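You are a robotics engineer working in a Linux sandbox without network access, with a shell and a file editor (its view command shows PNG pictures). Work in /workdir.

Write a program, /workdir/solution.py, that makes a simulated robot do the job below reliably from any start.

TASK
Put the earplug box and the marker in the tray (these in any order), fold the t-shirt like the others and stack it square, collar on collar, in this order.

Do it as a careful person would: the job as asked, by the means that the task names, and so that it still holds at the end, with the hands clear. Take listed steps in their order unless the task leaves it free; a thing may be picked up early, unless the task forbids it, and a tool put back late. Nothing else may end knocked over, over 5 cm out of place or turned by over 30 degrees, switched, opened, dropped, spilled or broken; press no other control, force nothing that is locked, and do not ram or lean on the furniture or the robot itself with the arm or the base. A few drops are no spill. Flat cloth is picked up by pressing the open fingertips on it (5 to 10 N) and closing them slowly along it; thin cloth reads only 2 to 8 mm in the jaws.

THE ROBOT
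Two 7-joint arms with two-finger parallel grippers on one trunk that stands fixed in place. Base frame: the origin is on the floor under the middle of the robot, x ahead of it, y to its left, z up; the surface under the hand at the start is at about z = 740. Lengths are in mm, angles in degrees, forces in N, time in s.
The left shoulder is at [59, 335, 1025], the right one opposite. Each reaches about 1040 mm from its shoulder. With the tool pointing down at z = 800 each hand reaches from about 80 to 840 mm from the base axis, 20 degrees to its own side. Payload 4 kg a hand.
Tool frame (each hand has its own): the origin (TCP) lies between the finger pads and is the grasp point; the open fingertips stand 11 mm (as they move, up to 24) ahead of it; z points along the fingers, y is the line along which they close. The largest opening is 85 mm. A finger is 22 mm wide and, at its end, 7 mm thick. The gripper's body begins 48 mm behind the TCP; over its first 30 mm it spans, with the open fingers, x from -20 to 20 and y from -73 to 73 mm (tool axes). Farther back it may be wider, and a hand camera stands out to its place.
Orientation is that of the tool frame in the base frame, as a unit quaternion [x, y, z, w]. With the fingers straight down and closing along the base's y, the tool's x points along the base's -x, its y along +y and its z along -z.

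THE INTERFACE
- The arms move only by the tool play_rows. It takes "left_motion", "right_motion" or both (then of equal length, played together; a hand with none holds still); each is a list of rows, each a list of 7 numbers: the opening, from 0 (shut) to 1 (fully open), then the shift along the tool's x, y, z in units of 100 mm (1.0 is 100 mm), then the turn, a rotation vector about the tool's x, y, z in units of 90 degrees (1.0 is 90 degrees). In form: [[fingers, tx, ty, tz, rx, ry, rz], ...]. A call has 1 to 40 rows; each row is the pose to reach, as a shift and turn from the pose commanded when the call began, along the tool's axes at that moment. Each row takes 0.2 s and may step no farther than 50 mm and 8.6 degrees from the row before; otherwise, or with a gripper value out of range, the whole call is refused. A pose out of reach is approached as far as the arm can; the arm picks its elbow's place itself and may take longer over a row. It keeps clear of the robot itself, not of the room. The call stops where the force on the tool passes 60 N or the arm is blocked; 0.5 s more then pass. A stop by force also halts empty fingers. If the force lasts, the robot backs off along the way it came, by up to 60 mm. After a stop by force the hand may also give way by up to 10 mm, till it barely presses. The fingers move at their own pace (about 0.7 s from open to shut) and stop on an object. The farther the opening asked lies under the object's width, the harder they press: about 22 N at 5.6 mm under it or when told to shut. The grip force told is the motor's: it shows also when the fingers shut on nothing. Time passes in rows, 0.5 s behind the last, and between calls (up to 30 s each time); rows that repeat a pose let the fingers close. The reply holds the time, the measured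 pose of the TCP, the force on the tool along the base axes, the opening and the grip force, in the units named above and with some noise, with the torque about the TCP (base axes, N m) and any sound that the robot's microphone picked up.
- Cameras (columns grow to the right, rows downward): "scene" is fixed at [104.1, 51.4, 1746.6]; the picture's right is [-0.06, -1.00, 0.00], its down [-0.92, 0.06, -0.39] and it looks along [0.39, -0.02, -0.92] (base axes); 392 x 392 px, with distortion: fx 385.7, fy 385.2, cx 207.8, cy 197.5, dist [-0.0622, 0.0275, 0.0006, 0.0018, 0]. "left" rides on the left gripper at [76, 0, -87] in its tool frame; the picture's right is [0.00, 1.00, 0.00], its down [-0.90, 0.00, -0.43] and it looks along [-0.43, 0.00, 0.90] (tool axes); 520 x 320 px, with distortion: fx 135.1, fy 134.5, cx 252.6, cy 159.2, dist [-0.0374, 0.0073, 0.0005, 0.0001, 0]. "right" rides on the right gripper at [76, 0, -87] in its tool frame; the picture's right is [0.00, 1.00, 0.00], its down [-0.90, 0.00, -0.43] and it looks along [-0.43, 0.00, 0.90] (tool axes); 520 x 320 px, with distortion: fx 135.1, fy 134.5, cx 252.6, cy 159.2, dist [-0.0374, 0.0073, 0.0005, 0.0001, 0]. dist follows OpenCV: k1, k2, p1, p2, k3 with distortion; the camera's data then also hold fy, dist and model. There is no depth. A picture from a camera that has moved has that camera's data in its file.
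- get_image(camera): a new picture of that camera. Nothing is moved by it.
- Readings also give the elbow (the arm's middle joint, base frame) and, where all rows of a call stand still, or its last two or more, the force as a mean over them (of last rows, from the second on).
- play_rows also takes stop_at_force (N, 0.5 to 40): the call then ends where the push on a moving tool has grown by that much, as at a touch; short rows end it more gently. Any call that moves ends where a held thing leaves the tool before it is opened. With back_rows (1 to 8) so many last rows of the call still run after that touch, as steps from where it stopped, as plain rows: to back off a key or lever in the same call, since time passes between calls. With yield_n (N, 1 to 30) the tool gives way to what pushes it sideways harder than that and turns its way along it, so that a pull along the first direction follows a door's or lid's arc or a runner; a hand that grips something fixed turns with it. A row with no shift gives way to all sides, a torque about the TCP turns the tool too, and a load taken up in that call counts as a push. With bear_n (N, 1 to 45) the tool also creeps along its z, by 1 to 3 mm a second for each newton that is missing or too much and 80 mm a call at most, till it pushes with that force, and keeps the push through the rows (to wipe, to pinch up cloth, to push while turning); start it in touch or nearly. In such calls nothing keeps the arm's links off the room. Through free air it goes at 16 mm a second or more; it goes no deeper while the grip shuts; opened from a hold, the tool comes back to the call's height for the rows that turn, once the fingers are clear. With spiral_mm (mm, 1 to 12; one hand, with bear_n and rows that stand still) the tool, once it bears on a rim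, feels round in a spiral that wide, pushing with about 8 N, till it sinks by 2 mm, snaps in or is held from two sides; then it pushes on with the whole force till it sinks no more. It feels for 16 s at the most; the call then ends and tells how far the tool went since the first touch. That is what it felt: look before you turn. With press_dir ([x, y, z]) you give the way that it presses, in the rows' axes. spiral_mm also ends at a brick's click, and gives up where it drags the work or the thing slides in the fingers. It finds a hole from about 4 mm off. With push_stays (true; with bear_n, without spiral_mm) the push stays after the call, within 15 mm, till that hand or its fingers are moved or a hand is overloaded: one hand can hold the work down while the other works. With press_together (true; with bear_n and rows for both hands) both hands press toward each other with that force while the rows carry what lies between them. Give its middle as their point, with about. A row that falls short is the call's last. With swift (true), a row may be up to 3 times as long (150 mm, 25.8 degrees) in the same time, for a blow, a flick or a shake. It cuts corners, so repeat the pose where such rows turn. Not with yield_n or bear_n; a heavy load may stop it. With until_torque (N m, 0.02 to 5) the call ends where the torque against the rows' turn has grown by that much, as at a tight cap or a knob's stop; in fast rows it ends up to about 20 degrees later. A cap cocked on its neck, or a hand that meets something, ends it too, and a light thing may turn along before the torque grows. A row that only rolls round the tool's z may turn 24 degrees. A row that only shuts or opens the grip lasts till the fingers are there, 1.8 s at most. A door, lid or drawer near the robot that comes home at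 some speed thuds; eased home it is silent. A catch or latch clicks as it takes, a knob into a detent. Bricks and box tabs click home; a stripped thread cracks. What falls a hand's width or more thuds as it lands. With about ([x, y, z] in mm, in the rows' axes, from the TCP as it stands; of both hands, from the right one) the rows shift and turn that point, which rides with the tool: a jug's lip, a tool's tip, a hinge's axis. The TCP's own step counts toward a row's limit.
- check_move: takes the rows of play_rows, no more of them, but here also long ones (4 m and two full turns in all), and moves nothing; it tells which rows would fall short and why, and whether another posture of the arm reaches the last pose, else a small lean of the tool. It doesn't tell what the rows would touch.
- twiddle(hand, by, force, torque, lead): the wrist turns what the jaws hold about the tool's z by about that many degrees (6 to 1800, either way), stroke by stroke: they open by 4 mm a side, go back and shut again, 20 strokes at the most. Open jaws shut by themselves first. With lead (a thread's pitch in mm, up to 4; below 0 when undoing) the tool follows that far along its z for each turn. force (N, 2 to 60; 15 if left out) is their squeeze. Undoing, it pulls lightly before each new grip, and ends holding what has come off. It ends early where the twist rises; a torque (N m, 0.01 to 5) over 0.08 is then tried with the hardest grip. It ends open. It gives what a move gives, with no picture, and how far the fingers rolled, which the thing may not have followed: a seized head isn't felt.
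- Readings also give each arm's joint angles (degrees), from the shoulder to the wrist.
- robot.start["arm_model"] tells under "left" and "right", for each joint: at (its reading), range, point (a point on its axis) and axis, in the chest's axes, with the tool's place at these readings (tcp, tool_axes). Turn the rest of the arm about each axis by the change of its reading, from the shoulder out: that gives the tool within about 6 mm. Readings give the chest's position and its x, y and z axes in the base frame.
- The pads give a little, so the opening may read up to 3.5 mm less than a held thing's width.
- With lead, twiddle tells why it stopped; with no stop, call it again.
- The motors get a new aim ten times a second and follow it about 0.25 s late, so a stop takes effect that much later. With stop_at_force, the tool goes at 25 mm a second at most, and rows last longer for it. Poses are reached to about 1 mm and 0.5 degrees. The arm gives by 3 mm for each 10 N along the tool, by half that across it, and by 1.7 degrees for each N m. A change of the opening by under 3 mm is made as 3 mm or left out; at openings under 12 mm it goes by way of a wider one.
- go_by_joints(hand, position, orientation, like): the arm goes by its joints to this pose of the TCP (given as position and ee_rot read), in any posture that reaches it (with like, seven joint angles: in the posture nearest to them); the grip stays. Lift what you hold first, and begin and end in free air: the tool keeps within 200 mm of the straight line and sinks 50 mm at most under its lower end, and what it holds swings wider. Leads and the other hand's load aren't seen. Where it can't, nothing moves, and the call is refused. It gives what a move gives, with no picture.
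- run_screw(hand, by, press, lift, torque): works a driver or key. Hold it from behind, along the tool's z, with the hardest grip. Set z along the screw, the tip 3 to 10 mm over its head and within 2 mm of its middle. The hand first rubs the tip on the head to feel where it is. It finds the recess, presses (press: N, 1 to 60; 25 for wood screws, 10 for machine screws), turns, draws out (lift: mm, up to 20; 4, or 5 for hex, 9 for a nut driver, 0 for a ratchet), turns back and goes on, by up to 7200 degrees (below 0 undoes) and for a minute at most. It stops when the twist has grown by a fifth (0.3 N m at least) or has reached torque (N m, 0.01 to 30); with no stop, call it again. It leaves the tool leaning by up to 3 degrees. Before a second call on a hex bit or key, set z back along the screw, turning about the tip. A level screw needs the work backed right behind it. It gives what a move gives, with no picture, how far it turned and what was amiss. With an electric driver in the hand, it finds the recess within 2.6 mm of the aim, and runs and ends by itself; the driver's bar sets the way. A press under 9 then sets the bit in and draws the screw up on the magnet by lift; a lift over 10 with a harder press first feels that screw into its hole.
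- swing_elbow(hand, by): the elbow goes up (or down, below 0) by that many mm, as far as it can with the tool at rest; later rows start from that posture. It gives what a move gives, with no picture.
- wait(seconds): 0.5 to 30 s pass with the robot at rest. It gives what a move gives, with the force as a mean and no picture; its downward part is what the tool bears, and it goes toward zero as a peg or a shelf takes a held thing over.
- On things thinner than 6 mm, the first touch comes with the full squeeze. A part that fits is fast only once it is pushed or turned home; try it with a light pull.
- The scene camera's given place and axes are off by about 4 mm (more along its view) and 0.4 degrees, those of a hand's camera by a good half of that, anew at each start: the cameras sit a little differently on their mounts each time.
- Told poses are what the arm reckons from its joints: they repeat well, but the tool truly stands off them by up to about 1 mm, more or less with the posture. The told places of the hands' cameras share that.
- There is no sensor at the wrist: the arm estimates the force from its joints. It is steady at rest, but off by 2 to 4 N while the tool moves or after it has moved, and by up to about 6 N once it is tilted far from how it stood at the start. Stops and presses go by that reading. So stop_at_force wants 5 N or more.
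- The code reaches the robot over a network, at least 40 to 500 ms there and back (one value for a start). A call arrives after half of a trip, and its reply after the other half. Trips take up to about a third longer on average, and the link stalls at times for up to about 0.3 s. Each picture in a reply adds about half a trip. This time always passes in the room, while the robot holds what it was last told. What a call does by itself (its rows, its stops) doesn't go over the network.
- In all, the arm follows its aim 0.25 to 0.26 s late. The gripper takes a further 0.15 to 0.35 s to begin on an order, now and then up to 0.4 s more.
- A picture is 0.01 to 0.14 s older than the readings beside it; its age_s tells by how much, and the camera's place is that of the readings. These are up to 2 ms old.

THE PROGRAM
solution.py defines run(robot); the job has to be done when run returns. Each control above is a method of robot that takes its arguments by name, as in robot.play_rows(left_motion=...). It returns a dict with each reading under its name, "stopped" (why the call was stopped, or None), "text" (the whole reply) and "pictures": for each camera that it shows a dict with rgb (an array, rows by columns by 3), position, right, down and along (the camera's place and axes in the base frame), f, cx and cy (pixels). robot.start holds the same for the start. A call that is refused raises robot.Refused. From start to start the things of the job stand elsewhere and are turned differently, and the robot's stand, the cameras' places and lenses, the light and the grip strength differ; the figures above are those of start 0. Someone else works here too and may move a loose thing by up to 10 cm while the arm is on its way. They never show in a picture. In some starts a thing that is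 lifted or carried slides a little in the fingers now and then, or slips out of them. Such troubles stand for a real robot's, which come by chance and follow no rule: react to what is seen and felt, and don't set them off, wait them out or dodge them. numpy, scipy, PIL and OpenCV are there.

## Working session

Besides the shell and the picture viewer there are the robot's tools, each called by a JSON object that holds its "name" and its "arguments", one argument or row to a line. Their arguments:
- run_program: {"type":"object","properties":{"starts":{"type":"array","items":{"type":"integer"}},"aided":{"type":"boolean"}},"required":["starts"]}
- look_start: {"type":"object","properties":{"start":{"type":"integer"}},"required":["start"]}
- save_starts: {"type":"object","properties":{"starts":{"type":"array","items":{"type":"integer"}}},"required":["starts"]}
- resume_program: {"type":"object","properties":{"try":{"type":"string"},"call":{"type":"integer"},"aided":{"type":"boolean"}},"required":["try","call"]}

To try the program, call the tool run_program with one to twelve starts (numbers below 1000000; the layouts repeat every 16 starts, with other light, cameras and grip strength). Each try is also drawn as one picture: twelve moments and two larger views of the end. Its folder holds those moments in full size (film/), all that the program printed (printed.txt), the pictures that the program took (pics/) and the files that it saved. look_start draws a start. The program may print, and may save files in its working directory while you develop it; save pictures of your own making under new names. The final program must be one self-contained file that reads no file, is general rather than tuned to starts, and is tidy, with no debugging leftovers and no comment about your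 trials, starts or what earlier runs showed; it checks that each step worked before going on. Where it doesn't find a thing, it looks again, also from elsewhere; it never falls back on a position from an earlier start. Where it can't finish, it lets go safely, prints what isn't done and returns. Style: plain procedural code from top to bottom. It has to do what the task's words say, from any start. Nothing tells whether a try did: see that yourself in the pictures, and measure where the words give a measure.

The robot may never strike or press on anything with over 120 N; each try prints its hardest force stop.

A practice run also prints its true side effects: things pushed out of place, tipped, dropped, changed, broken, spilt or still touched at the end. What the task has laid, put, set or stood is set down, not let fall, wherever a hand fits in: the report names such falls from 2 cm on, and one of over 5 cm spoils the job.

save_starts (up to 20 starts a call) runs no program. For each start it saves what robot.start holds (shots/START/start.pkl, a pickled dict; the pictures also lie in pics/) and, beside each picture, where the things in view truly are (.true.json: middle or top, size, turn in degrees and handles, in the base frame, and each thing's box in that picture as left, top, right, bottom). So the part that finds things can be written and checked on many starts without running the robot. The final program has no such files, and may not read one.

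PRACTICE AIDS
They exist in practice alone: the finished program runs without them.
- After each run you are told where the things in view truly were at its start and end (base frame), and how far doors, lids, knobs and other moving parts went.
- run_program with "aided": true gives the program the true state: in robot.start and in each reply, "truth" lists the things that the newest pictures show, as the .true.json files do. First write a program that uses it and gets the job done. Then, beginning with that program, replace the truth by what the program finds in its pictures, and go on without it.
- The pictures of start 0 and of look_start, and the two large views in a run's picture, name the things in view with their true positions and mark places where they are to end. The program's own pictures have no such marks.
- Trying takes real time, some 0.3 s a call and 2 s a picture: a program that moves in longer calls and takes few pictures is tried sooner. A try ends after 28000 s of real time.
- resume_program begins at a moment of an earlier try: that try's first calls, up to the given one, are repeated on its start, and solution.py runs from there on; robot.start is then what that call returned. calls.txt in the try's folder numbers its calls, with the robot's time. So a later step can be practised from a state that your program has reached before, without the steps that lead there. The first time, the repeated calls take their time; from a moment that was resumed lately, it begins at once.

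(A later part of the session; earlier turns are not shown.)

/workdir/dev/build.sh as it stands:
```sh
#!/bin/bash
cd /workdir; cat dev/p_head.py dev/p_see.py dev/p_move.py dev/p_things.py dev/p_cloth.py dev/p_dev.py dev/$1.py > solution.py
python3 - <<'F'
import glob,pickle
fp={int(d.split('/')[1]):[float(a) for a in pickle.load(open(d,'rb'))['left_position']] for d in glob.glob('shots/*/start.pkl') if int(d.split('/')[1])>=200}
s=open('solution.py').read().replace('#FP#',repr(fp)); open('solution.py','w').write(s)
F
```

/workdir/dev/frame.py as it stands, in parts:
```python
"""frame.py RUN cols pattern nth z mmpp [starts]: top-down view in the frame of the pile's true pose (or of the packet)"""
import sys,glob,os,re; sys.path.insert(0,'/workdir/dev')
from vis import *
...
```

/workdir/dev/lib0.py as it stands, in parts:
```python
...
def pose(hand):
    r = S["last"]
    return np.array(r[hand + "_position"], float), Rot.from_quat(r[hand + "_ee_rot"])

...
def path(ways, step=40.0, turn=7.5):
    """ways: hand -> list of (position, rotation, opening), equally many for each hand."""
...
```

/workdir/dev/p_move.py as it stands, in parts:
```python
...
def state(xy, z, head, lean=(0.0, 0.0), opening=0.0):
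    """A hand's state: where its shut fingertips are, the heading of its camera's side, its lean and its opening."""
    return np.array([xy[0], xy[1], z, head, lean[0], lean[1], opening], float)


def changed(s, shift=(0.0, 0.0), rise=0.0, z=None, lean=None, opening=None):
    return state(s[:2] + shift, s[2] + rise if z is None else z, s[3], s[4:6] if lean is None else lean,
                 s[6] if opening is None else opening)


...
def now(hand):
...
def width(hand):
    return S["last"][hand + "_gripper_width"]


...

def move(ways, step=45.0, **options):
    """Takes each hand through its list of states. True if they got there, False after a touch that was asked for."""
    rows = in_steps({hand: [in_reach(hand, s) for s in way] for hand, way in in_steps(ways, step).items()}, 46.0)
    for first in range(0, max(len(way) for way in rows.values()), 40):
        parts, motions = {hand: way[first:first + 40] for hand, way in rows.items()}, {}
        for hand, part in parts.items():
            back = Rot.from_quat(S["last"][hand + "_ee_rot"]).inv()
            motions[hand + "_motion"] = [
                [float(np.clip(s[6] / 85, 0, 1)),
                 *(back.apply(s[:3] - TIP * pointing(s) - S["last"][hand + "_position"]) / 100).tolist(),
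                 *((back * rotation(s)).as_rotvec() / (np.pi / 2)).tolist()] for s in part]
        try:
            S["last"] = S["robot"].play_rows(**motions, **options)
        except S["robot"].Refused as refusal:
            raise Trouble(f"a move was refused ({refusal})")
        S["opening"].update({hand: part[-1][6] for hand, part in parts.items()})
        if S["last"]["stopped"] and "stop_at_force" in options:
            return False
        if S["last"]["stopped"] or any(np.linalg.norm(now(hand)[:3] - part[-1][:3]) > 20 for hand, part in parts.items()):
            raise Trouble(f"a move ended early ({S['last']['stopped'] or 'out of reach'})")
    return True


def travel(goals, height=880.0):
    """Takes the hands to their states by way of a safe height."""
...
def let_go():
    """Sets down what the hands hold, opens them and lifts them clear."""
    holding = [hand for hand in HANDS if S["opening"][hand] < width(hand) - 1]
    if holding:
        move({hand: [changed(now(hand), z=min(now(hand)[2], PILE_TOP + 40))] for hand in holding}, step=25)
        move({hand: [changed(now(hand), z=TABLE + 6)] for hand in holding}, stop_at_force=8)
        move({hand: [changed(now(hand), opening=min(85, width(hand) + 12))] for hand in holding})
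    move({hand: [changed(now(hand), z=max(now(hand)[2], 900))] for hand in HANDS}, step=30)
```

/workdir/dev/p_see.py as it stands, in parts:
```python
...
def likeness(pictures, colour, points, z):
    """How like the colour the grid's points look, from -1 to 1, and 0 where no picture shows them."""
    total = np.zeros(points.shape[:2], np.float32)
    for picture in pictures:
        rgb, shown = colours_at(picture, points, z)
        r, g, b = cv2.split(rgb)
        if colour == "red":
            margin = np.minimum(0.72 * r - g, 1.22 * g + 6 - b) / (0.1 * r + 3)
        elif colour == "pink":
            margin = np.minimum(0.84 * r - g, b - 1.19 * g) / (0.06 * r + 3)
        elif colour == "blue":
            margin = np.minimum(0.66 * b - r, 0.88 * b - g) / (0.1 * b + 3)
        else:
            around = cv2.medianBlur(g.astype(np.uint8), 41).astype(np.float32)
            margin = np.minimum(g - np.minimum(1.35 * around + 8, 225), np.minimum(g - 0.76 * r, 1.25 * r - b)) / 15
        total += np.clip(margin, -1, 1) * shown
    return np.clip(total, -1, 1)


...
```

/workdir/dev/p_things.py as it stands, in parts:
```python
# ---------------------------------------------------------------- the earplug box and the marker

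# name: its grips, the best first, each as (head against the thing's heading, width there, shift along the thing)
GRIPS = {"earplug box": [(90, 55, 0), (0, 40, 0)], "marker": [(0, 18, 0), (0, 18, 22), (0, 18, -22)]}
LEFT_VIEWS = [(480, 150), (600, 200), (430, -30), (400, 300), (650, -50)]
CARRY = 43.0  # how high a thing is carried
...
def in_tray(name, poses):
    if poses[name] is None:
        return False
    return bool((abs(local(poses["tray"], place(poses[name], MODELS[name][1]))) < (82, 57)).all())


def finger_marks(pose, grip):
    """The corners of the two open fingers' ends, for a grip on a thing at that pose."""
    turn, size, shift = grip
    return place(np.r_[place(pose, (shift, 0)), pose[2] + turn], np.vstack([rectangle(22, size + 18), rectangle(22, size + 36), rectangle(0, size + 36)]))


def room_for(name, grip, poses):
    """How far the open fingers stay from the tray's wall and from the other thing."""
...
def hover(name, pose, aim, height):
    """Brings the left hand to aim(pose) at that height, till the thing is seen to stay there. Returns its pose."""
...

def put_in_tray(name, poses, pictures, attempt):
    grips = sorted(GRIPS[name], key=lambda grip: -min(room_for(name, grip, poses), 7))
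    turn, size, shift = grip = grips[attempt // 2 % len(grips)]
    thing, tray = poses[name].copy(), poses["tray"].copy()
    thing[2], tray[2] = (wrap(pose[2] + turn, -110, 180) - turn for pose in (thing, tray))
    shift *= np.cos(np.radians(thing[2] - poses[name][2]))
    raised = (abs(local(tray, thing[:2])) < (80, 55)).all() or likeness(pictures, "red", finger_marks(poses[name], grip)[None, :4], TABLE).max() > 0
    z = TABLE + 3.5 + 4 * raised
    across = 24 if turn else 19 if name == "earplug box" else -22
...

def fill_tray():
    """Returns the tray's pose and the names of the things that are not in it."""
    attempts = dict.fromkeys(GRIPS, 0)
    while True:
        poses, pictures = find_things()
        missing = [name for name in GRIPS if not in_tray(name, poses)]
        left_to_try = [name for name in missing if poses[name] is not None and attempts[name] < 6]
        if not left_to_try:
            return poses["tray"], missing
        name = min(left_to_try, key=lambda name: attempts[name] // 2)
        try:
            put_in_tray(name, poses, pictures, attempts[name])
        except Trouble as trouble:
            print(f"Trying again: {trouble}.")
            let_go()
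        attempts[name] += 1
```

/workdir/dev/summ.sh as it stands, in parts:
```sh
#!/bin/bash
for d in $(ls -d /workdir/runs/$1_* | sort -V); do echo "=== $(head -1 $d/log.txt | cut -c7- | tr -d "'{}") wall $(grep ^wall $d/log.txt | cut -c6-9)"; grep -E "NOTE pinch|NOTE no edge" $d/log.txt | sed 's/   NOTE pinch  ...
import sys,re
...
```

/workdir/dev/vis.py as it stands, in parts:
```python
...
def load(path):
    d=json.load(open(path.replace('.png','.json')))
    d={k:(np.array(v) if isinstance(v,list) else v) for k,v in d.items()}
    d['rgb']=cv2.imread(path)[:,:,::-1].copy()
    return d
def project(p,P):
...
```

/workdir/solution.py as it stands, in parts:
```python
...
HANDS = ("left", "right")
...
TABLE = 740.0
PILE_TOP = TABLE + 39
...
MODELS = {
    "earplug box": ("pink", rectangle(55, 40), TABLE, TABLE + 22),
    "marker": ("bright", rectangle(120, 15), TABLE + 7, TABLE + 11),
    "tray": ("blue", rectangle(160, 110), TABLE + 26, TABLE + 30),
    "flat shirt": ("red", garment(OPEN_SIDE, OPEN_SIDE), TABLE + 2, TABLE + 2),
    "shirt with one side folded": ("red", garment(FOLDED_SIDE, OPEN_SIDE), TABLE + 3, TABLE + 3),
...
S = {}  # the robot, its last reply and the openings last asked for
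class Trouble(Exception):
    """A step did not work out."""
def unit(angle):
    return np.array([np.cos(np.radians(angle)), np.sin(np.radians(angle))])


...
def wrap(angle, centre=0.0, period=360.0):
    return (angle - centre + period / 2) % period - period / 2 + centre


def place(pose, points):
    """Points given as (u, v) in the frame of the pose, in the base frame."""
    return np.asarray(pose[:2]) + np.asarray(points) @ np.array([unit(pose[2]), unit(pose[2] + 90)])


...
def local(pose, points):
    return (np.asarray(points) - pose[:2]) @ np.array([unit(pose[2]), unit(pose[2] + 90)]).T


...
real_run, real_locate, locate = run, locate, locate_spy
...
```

View /tmp/s.png

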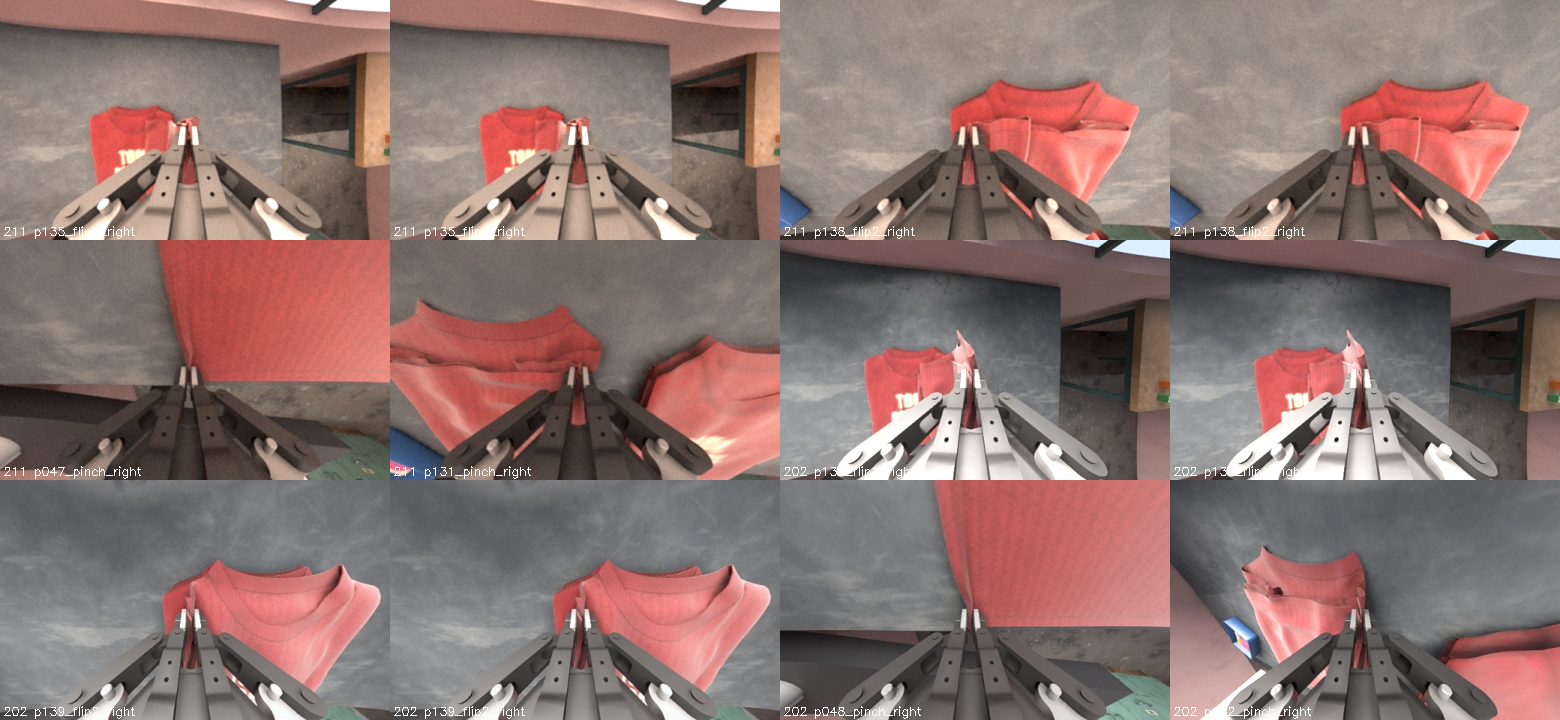

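```bash
cd /workdir; grep -n "held thing left" runs/*/log.txt | cut -c1-330; python3 - <<'F'
import sys,glob,re; sys.path.insert(0,'/workdir/dev')
from vis import *
ims=[]
for d in sorted(glob.glob('runs/014_*')+glob.glob('runs/016_*')):
    log=open(d+'/log.txt').read()
    m=list(re.finditer(r"\| r (\[.*?\]).*\n   NOTE pinch \{'right': \('packet', ([\d.]+).*\n#\d+ (\S+)",log))
    if not m: continue
    m=m[-1]; s=eval(m[1]); p=load(f'{d}/{m[3]}.png')
    U,V=np.meshgrid(np.arange(110,-10,-.6),np.arange(60,-60,-.6),indexing='ij'); a=np.radians(s[3])
    X=s[0]+U*np.cos(a)-V*np.sin(a); Y=s[1]+U*np.sin(a)+V*np.cos(a)
    u,v=project(p,np.stack([X,Y,np.full_like(X,745)],-1))
    im=cv2.remap(p['rgb'][:,:,::-1].copy(),u.astype('f4'),v.astype('f4'),cv2.INTER_CUBIC)
    for vv in (0,-20,-40): im[::4,int((60-vv)/.6)]=(0,255,255)
    for uu in (0,20,40): im[int((110-uu)/.6),::4]=(0,255,255)
    cv2.putText(im,d[5:]+' '+m[2],(3,12),0,.4,(255,255,255)); ims.append(im)
while len(ims)%7: ims.append(ims[0]*0)
cv2.imwrite('/tmp/s.png',np.vstack([np.hstack(ims[r:r+7]) for r in range(0,len(ims),7)]))
F
```

```text
runs/007_start11/log.txt:5:#3 t=5.2 real 2 n=17 stopped in row 3 (left hand): the held thing left the tool; the commanded pose is now the measured one | l [385, 144, 787, -164, 0, 0] e[-39, -146, 38] F[-1, 0, -2] w6.3
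runs/007_start11/log.txt:7:#5 t=9.7 real 1 n=3 stopped in row 3 (left hand): the held thing left the tool; the commanded pose is now the measured one | l [422, 292, 810, -68, 0, 0] e[-2, 1, -40] F[0, 1, -1] w59.1
```

View /tmp/s.png

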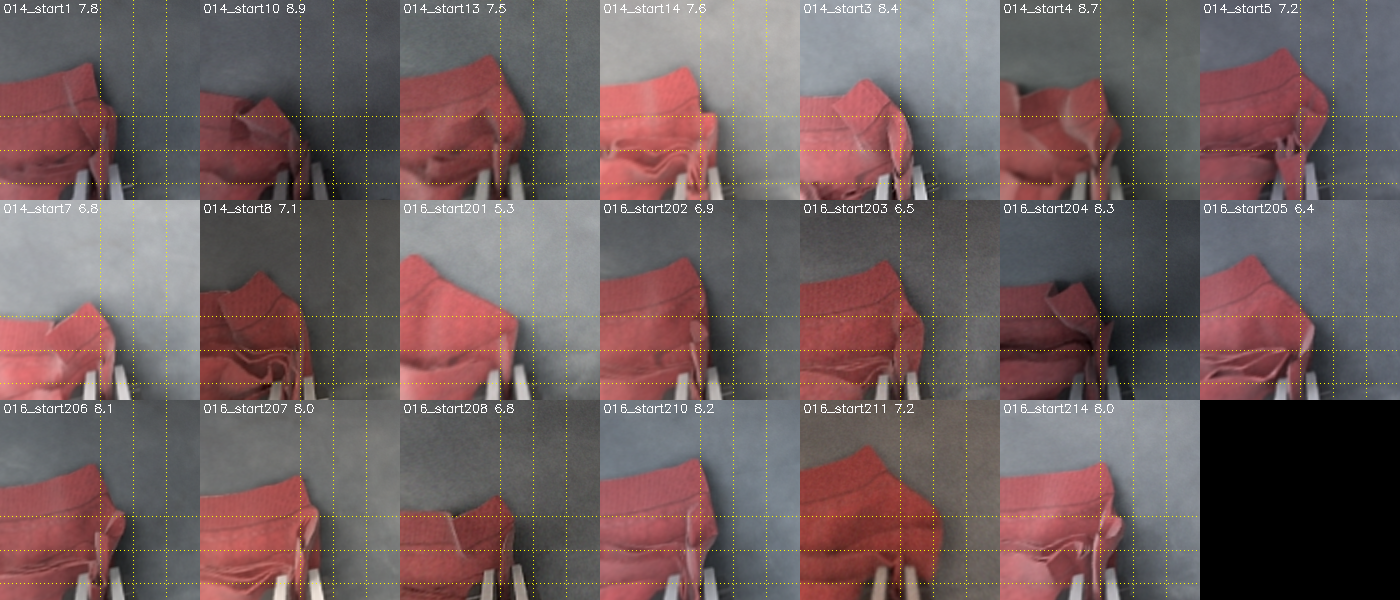

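```bash
cd /workdir; cp -r dev /tmp/dev_016; python3 - <<'F'
import re
def sub(f,a,b,n=1):
    s=open(f).read(); assert s.count(a)>=1,(f,a); open(f,'w').write(s.replace(a,b) if n==0 else s.replace(a,b,n))
sub('dev/p_see.py','margin = np.minimum(0.84 * r - g, b - 1.19 * g) / (0.06 * r + 3)',
 'pale = 0.3 * (255 - g) + 8\n            margin = np.minimum(r - g - np.minimum(0.16 * r, pale), b - g - np.minimum(0.19 * g, pale)) / (0.06 * r + 3)')
sub('dev/p_move.py','def move(ways, step=45.0, **options):','def move(ways, step=45.0, tolerance=20.0, **options):')
sub('dev/p_move.py','part[-1][:3]) > 20 for','part[-1][:3]) > tolerance for')
sub('dev/p_move.py','''    holding = [hand for hand in HANDS if S["opening"][hand] < width(hand) - 1]
    if holding:
        move({hand: [changed(now(hand), z=min(now(hand)[2], PILE_TOP + 40))] for hand in holding}, step=25)
        move({hand: [changed(now(hand), z=TABLE + 6)] for hand in holding}, stop_at_force=8)
        move({hand: [changed(now(hand), opening=min(85, width(hand) + 12))] for hand in holding})
    move({hand: [changed(now(hand), z=max(now(hand)[2], 900))] for hand in HANDS}, step=30)
''','''    holding = [hand for hand in HANDS if S["opening"][hand] < width(hand) - 1]
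    if holding:
        move({hand: [changed(now(hand), z=min(now(hand)[2], PILE_TOP + 60))] for hand in holding}, 25, np.inf)
    for hand in holding:
        move({hand: [changed(now(hand), z=TABLE + 6)]}, 45, np.inf, stop_at_force=8)
        move({hand: [changed(now(hand), opening=min(85, width(hand) + 12))]}, 45, np.inf)
    move({hand: [changed(now(hand), z=max(now(hand)[2], 900))] for hand in HANDS}, 30, np.inf)
''')
s=open('dev/p_things.py').read()
a,b=s.index('def put_in_tray'),s.index('def fill_tray')
s=s[:a]+'''def pick_up(name, poses, pictures, grip):
    """Takes the thing in the left hand and returns the hand's state where it took it."""
    turn, size, shift = grip
    on_cloth = likeness(pictures, "red", finger_marks(poses[name], grip)[None, :4], TABLE).max() > 0
    z = TABLE + 3.5 + 4 * (on_cloth or (abs(local(poses["tray"], poses[name][:2])) < (80, 55)).all())
    thing = np.r_[poses[name][:2], wrap(poses[name][2] + turn, -110, 180) - turn]
    shift *= np.cos(np.radians(thing[2] - poses[name][2]))

    def over_thing(pose):
        return state(place(pose, (shift, 0)), z, pose[2] + turn, opening=size + 18)

    travel({"left": changed(over_thing(thing), z=880)})
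    spot = over_thing(hover(name, thing, over_thing, 815))
    move({"left": [changed(spot, z=785)]})
    if not move({"left": [spot]}, stop_at_force=8) and now("left")[2] > z + 4:
        raise Trouble(f"the fingers came down on something beside the {name}")
    spot = changed(spot, opening=0)
    move({"left": [spot]})
    move({"left": [changed(spot, rise=CARRY)]}, step=20)
    if width("left") < 0.6 * size:
        raise Trouble(f"the {name} is not in the hand")
    return spot, shift


def set_in_tray(name, poses, grip, z):
    """Sets the held thing down along one side of the tray, in the room that the other leaves."""
    turn, size, shift = grip
    tray = np.r_[poses["tray"][:2], wrap(poses["tray"][2] + turn, -110, 180) - turn]
    across = -20.0
    for other in GRIPS:
        if other != name and in_tray(other, poses):
            taken = local(tray, place(poses[other], MODELS[other][1]))[:, 1]
            across = (taken.min() - 50) / 2 if taken.mean() > 0 else (taken.max() + 50) / 2
    tray = hover("tray", tray, lambda pose: state(place(pose, -48 * unit(turn)), z, pose[2] + turn), z + CARRY)
    for inward in (0, 8, -8):
        spot = state(place(tray, (shift, across - inward * np.sign(across))), z + 5, tray[2] + turn)
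        move({"left": [changed(spot, z=z + CARRY)]}, step=25)
        if width("left") < 0.6 * size:
            raise Trouble(f"the {name} slipped out of the hand")
        move({"left": [spot]}, stop_at_force=7)
        if now("left")[2] < z + 19:
            move({"left": [changed(now("left"), opening=width("left") + 9)]})
            move({"left": [changed(now("left"), z=850)]}, step=30)
            return
        move({"left": [changed(now("left"), z=z + CARRY)]})
    raise Trouble(f"the {name} does not go down into the tray")


def put_in_tray(name, poses, pictures, attempt):
    grips = sorted(GRIPS[name], key=lambda grip: -min(room_for(name, grip, poses), 7))
    turn, size, _ = grip = grips[attempt // 2 % len(grips)]
    spot, shift = pick_up(name, poses, pictures, grip)
    try:
        set_in_tray(name, poses, (turn, size, shift), spot[2])
    except Trouble:
        if width("left") > 0.6 * size:
            move({"left": [changed(now("left"), z=spot[2] + CARRY), changed(spot, rise=CARRY)]}, step=35)
        raise


'''+s[b:]
s=s.replace('GRIPS = {"earplug box": [(90, 55, 0), (0, 40, 0)], "marker": [(0, 18, 0), (0, 18, 22), (0, 18, -22)]}','GRIPS = {"marker": [(0, 18, 0), (0, 18, 22), (0, 18, -22)], "earplug box": [(90, 55, 0), (0, 40, 0)]}')
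open('dev/p_things.py','w').write(s)
F
dev/build.sh v2; cat > /tmp/t.py <<'F'
import sys,glob,re; sys.path.insert(0,'/workdir/dev'); sys.path.insert(0,'/workdir')
import solution as M
from vis import *
err=[]
for f in sorted(glob.glob('/workdir/runs/01[46]_*/p0*_hover_left.png')+glob.glob('/workdir/runs/01[46]_*/p003_find*.png')):
    d=f.rsplit('/',1)[0]; log=open(d+'/log.txt').read(); n=f.rsplit('/',1)[1][:-4]
    m=re.search(r'locate earplug box (None|\[.*?\]) ([\d.]+) (\[.*?\]) (\S+)','\n'.join(log[log.index(n):].split('\n')[1:2 if 'hover' in n else 4]))
    if not m: continue
    p=load(f); t=np.array(eval(m[3]))[:2]
    r=M.real_locate([p],'earplug box',t+5,150 if 'hover' in n else 400)
    print(f[14:],m[2],'%.2f'%M.S['match'],None if r is None else ((r[:2]-t).round(1),round(M.wrap(r[2]-float(m[4]),0,180),1)))
F
python3 /tmp/t.py
```

```text
014_start1/p003_find_things_left.png 0.87 0.89 (array([-3. ,  1.3]), np.float64(0.1))
014_start1/p006_hover_left.png 0.94 0.94 (array([-1.4,  2. ]), np.float64(-0.4))
014_start10/p003_find_things_left.png 0.83 0.85 (array([-1.5, -1.6]), np.float64(-0.3))
014_start10/p006_hover_left.png 0.88 0.89 (array([2.9, 0.8]), np.float64(0.1))
014_start11/p003_find_things_left.png 0.87 0.88 (array([-1.3,  3.1]), np.float64(1.0))
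014_start11/p006_hover_left.png 0.96 0.97 (array([-0.9,  2.2]), np.float64(-0.3))
014_start11/p014_hover_left.png 0.96 0.97 (array([-0.9,  1.9]), np.float64(-0.3))
014_start11/p038_hover_left.png 0.98 0.97 (array([-1.1,  2.1]), np.float64(-0.1))
014_start11/p046_hover_left.png 0.96 0.97 (array([-0.9,  2. ]), np.float64(-0.8))
014_start11/p054_hover_left.png 0.96 0.96 (array([-1. ,  2.1]), np.float64(-1.1))
014_start11/p062_hover_left.png 0.97 0.96 (array([-1.1,  1.9]), np.float64(-1.2))
014_start11/p070_hover_left.png 0.96 0.97 (array([-0.9,  1.9]), np.float64(-0.5))
014_start12/p003_find_things_left.png 0.91 0.91 (array([-4.7, -2.3]), np.float64(-3.0))
014_start12/p006_hover_left.png 0.95 0.96 (array([-0.4, -0.4]), np.float64(-1.2))
014_start13/p003_find_things_left.png 0.93 0.92 (array([-0.3, -0.1]), np.float64(1.1))
014_start13/p006_hover_left.png 0.93 0.91 (array([-1.3,  0.3]), np.float64(-1.0))
014_start14/p003_find_things_left.png 0.88 0.88 (array([-3.4,  0.1]), np.float64(-0.0))
014_start14/p006_hover_left.png 0.97 0.95 (array([-3.1, -0.7]), np.float64(-0.3))
014_start3/p003_find_things_left.png 0.91 0.89 (array([ 3.4, -0.4]), np.float64(0.9))
014_start3/p006_hover_left.png 0.93 0.92 (array([2.4, 1.5]), np.float64(0.0))
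014_start4/p003_find_things_left.png 0.93 0.94 (array([-3.3, -4.4]), np.float64(0.9))
014_start4/p006_hover_left.png 0.68 0.80 (array([-0.9, -3.5]), np.float64(0.1))
014_start5/p003_find_things_left.png 0.90 0.88 (array([-0.2, -0.8]), np.float64(1.7))
014_start5/p006_hover_left.png 0.96 0.96 (array([2.2, 0.6]), np.float64(0.0))
014_start7/p003_find_things_left.png 0.94 0.94 (array([-4.7, -3.9]), np.float64(0.7))
014_start7/p006_hover_left.png 0.97 0.97 (array([-0.7, -2.5]), np.float64(0.1))
014_start8/p003_find_things_left.png 0.89 0.90 (array([-6.4, -3.9]), np.float64(0.7))
014_start8/p006_hover_left.png 0.79 0.86 (array([-2.6, -1.4]), np.float64(-0.2))
014_start9/p003_find_things_left.png 0.89 0.91 (array([-0.3, -0.4]), np.float64(-0.8))
014_start9/p006_hover_left.png 0.96 0.92 (array([0.9, 0.8]), np.float64(-0.8))
016_start200/p003_find_things_left.png 0.94 0.94 (array([-5.2,  0.3]), np.float64(2.6))
016_start200/p006_hover_left.png 0.96 0.95 (array([-3.2,  0.4]), np.float64(0.4))
016_start201/p003_find_things_left.png 0.94 0.93 (array([ 0.7, -1.6]), np.float64(-0.7))
016_start201/p006_hover_left.png 0.95 0.96 (array([ 2.8, -0.5]), np.float64(-1.1))
016_start202/p003_find_things_left.png 0.85 0.86 (array([-1.3, -2.2]), np.float64(-0.4))
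016_start202/p006_hover_left.png 0.56 0.80 (array([-2.7, -1.1]), np.float64(0.6))
016_start203/p003_find_things_left.png 0.91 0.91 (array([-3.5,  0.1]), np.float64(1.1))
016_start203/p006_hover_left.png 0.96 0.94 (array([-0.8, -1.7]), np.float64(-0.5))
016_start204/p003_find_things_left.png 0.92 0.92 (array([ 0.4, -1.1]), np.float64(-1.2))
016_start204/p006_hover_left.png 0.93 0.93 (array([1.7, 1.5]), np.float64(-0.1))
016_start205/p003_find_things_left.png 0.87 0.86 (array([ 1.9, -2.2]), np.float64(2.0))
016_start205/p006_hover_left.png 0.95 0.95 (array([ 3.3, -2.9]), np.float64(-0.2))
016_start206/p003_find_things_left.png 0.93 0.93 (array([-2.1, -2.5]), np.float64(0.4))
016_start206/p006_hover_left.png 0.92 0.92 (array([-0.3, -2.1]), np.float64(-0.2))
016_start207/p003_find_things_left.png 0.93 0.94 (array([-0.1, -3.4]), np.float64(-0.6))
016_start207/p006_hover_left.png 0.94 0.95 (array([ 0.9, -0.3]), np.float64(-0.8))
016_start208/p003_find_things_left.png 0.93 0.92 (array([-5.5, -1.6]), np.float64(-0.1))
016_start208/p006_hover_left.png 0.94 0.95 (array([-2.4, -1.8]), np.float64(-0.1))
016_start210/p003_find_things_left.png 0.89 0.87 (array([-2.4, -1.4]), np.float64(-0.8))
016_start210/p006_hover_left.png 0.97 0.97 (array([-0.3, -0. ]), np.float64(0.4))
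016_start211/p007_hover_left.png 0.92 0.90 (array([-0.5,  1.9]), np.float64(-0.0))
016_start214/p007_hover_left.png 0.55 0.78 (array([-3.2, -0.7]), np.float64(0.1))
016_start214/p013_hover_left.png 0.55 0.72 (array([-3.9, -0.4]), np.float64(0.3))
016_start214/p034_hover_left.png 0.92 0.93 (array([-0.2, -0.9]), np.float64(-1.2))
```

```bash
cd /workdir; cat runs/014_start11/printed.txt; head -50 runs/014_start11/log.txt | cut -c1-190; head -12 runs/007_start11/log.txt | cut -c1-250
```

```text
Trying again: the fingers came down on something beside the earplug box.
Trying again: the fingers came down on something beside the earplug box.
Trying again: the fingers came down on something beside the earplug box.
Trying again: the fingers came down on something beside the earplug box.
Trying again: the fingers came down on something beside the earplug box.
Trying again: the fingers came down on something beside the earplug box.
Trying again: the fingers came down on something beside the earplug box.
Not done: the earplug box is not in the tray; the t-shirt is not folded and stacked.
start 11 {'sleeve': {'most': 16, 'lift': 5}, 'high': 340, 'nu': 50, 'fu': 60}
#1  t=2 real 2 n=8  | r [520, -480, 1030, 130, 0, 0] F[1, 0, 0] w85.0 e[213, -426, 1405]
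#2 fill_tray/find_things/travel t=4 real 2 n=5  | l [480, 150, 1029, -180, 0, 0] F[0, 0, 0] w85.0 e[226, 327, 1411]
#3 p003_find_things_left top 746.0 neck [1003.0, -174.0]
   locate tray [431.2, 269.1, 21.9] 0.96 [433.0, 269.0, 755.0] -68.0
   locate earplug box [383.4, 143.1, -75.9] 0.87 [385.0, 140.0, 751.0] -76.0
   locate marker [485.5, 66.9, -8.2] 0.89 [485.0, 64.0, 749.0] -8.0
#4 fill_tray/put_in_tray/travel t=7 real 3 n=6  | l [383, 143, 880, -166, 0, 0] F[1, 0, -2] w75.2 e[213, 313, 1416]
#5 fill_tray/put_in_tray/hover t=8 real 2 n=2  | l [383, 143, 815, -166, 0, 0] F[0, -1, -1] w75.2 e[260, 294, 1393]
#6 p006_hover_left top 746.0 neck [1003.0, -174.0]
   locate earplug box [384.0, 142.3, -76.3] 0.96 [385.0, 140.0, 751.0] -76.0
#7 fill_tray/put_in_tray t=9 real 1 n=1  | l [385, 142, 786, -166, 0, 0] F[1, 1, 1] w75.2 e[280, 282, 1380]
#8 fill_tray/put_in_tray t=11 real 3 n=1 stopped in row 1 (left hand): the force on the tool changed by as much as was asked; the commanded pose now lies on the row's line, as far along as t
#9 fill_tray/let_go t=13 real 2 n=5  | l [385, 143, 900, -166, 0, 0] F[1, -3, -1] w75.2 e[202, 319, 1421] | r [520, -480, 1030, 130, 0, 0] F[0, 0, -1] w85.0 e[213, -425, 1405]
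#10 fill_tray/find_things/travel t=15 real 3 n=6  | l [480, 150, 1029, -180, 0, 0] F[0, 0, 0] w85.0 e[228, 326, 1411]
#11 p011_find_things_left top 746.0 neck [1003.0, -174.0]
   locate tray [431.1, 269.2, 22.0] 0.96 [433.0, 269.0, 755.0] -68.0
   locate earplug box [383.3, 142.9, -77.2] 0.88 [385.0, 140.0, 751.0] -76.0
   locate marker [485.4, 66.9, -8.1] 0.90 [485.0, 64.0, 749.0] -8.0
#12 fill_tray/put_in_tray/travel t=18 real 3 n=6  | l [383, 142, 880, -167, 0, 0] F[0, -1, 0] w74.9 e[215, 313, 1416]
#13 fill_tray/put_in_tray/hover t=19 real 1 n=2  | l [384, 143, 815, -167, 0, 0] F[0, -2, 0] w74.9 e[261, 296, 1393]
#14 p014_hover_left top 746.0 neck [1003.0, -174.0]
   locate earplug box [384.1, 141.9, -76.7] 0.96 [385.0, 140.0, 751.0] -76.0
#15 fill_tray/put_in_tray t=20 real 1 n=1  | l [384, 141, 785, -167, 0, 0] F[0, 0, 0] w74.9 e[280, 280, 1380]
#16 fill_tray/put_in_tray t=22 real 3 n=1 stopped in row 1 (left hand): the force on the tool changed by as much as was asked; the commanded pose now lies on the row's line, as far along as 
#17 fill_tray/let_go t=24 real 2 n=5  | l [384, 143, 899, -167, 0, 0] F[0, -2, -1] w74.9 e[205, 323, 1420] | r [520, -480, 1030, 130, 0, 0] F[1, 0, -1] w85.0 e[213, -425, 1405]
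#18 fill_tray/find_things/travel t=26 real 2 n=6  | l [480, 150, 1030, -180, 0, 0] F[0, -2, 0] w85.0 e[227, 331, 1411]
#19 p019_find_things_left top 746.0 neck [1003.0, -174.0]
   locate tray [431.4, 270.1, 22.1] 0.96 [433.0, 269.0, 755.0] -67.0
   locate earplug box [383.4, 143.3, -76.5] 0.87 [385.0, 140.0, 751.0] -76.0
   locate marker [485.7, 67.1, -8.2] 0.89 [485.0, 64.0, 749.0] -8.0
#20 fill_tray/put_in_tray/travel t=29 real 3 n=6  | l [485, 67, 880, -188, 0, 0] F[0, -1, 0] w34.6 e[310, 282, 1360]
#21 fill_tray/put_in_tray/hover t=30 real 2 n=2  | l [485, 67, 816, -188, 0, 0] F[1, -2, 1] w34.6 e[337, 270, 1336]
#22 p022_hover_left top 746.0 neck [1003.0, -174.0]
   locate marker [487.1, 67.4, -8.3] 0.90 [485.0, 64.0, 749.0] -8.0
#23 fill_tray/put_in_tray t=31 real 1 n=1  | l [488, 67, 785, -188, 0, 0] F[1, 0, 0] w34.6 e[348, 260, 1323]
#24 fill_tray/put_in_tray t=34 real 2 n=1  | l [486, 68, 744, -188, 0, 0] F[1, -1, 1] w34.6 e[365, 249, 1303]
#25 p025_put_in_tray_left top 746.0 neck [1003.0, -174.0]
   locate marker [488.3, 67.3, -7.7] 0.85 [485.0, 64.0, 749.0] -8.0
#26 fill_tray/put_in_tray t=35 real 1 n=1  | l [488, 68, 744, -188, 0, 0] F[0, 0, 1] w17.5 e[366, 249, 1302]
#27 fill_tray/put_in_tray t=36 real 2 n=3  | l [487, 67, 788, -188, 0, 0] F[1, 0, 0] w17.5 e[347, 263, 1325]
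#28 fill_tray/put_in_tray/hover t=38 real 3 n=6  | l [439, 248, 786, -158, 0, 0] F[0, -1, 0] w17.5 e[290, 349, 1377]
#29 p029_hover_left top 746.0 neck [1003.0, -174.0]
   locate tray [432.5, 270.8, 22.4] 0.69 [433.0, 269.0, 755.0] -67.0
#30 fill_tray/put_in_tray t=39 real 1 n=1  | l [442, 250, 787, -158, 0, 0] F[0, -2, -1] w17.5 e[291, 348, 1376]
#31 fill_tray/put_in_tray t=42 real 3 n=1  | l [441, 249, 749, -158, 0, 0] F[0, -1, 0] w17.5 e[319, 341, 1357]
#32 fill_tray/put_in_tray t=43 real 2 n=1  | l [441, 249, 749, -157, 0, 0] F[0, -2, 0] w28.3 e[318, 340, 1357]
#33 fill_tray/put_in_tray t=44 real 1 n=4  | l [441, 250, 851, -157, 0, 0] F[0, -1, -1] w28.3 e[244, 361, 1402]
#34 fill_tray/find_things/travel t=46 real 2 n=7  | l [480, 149, 1029, -180, 0, 0] F[-1, -1, 1] w85.0 e[230, 334, 1410]
#35 p035_find_things_left top 746.0 neck [1003.0, -174.0]
wall clock 1798254219.574614
{'inset': 33, 'out': 4, 'cuff': 45, 'hem_u': 20, 'back': 0, 'fwd': 8, 'out2': 2, 'inset2': 36, 'side2': 24, 'spread': 4, 'hem_in': 18, 'cuff_in': 0, 'fu': 40, 'travel': 1.5, 'high': 1.1, 'lift': 55, 'how': <function mid_drag at 0x7fe3d004d580>, 'flip
#1 t=2.4 real 2 n=9  | l [385, 141, 752, -166, 0, 1] e[0, 1, 9] F[-1, 0, 20] w80.1
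#2 t=4.0 real 2 n=1  | l [386, 137, 737, -166, 0, -2] e[1, -3, -6] F[2, -3, 5] w64.4
#3 t=5.2 real 2 n=17 stopped in row 3 (left hand): the held thing left the tool; the commanded pose is now the measured one | l [385, 144, 787, -164, 0, 0] e[-39, -146, 38] F[-1, 0, -2] w6.3
#4 t=8.7 real 6 n=12  | l [427, 288, 759, -68, 0, 0] e[3, -2, 10] F[-1, -5, 22] w71.8
#5 t=9.7 real 1 n=3 stopped in row 3 (left hand): the held thing left the tool; the commanded pose is now the measured one | l [422, 292, 810, -68, 0, 0] e[-2, 1, -40] F[0, 1, -1] w59.1
#6 t=14.3 real 5 n=20  | l [485, 64, 743, -188, 0, 0] e[0, 0, 0] F[1, -2, -1] w39.9
#7 t=15.6 real 2 n=1  | l [486, 64, 743, -188, 0, 0] e[1, 0, 0] F[0, -2, 1] w17.5
#8 t=18.4 real 4 n=11  | l [438, 250, 747, -158, -1, 0] e[-3, 2, -2] F[0, 0, -5] w17.5
#9 t=19.8 real 2 n=1  | l [445, 247, 751, -158, 1, 0] e[3, -1, 2] F[1, -1, 0] w27.6
#10 t=21.0 real 2 n=3  | l [441, 248, 851, -158, 0, 0] e[0, -1, 1] F[1, -1, -1] w27.6
```

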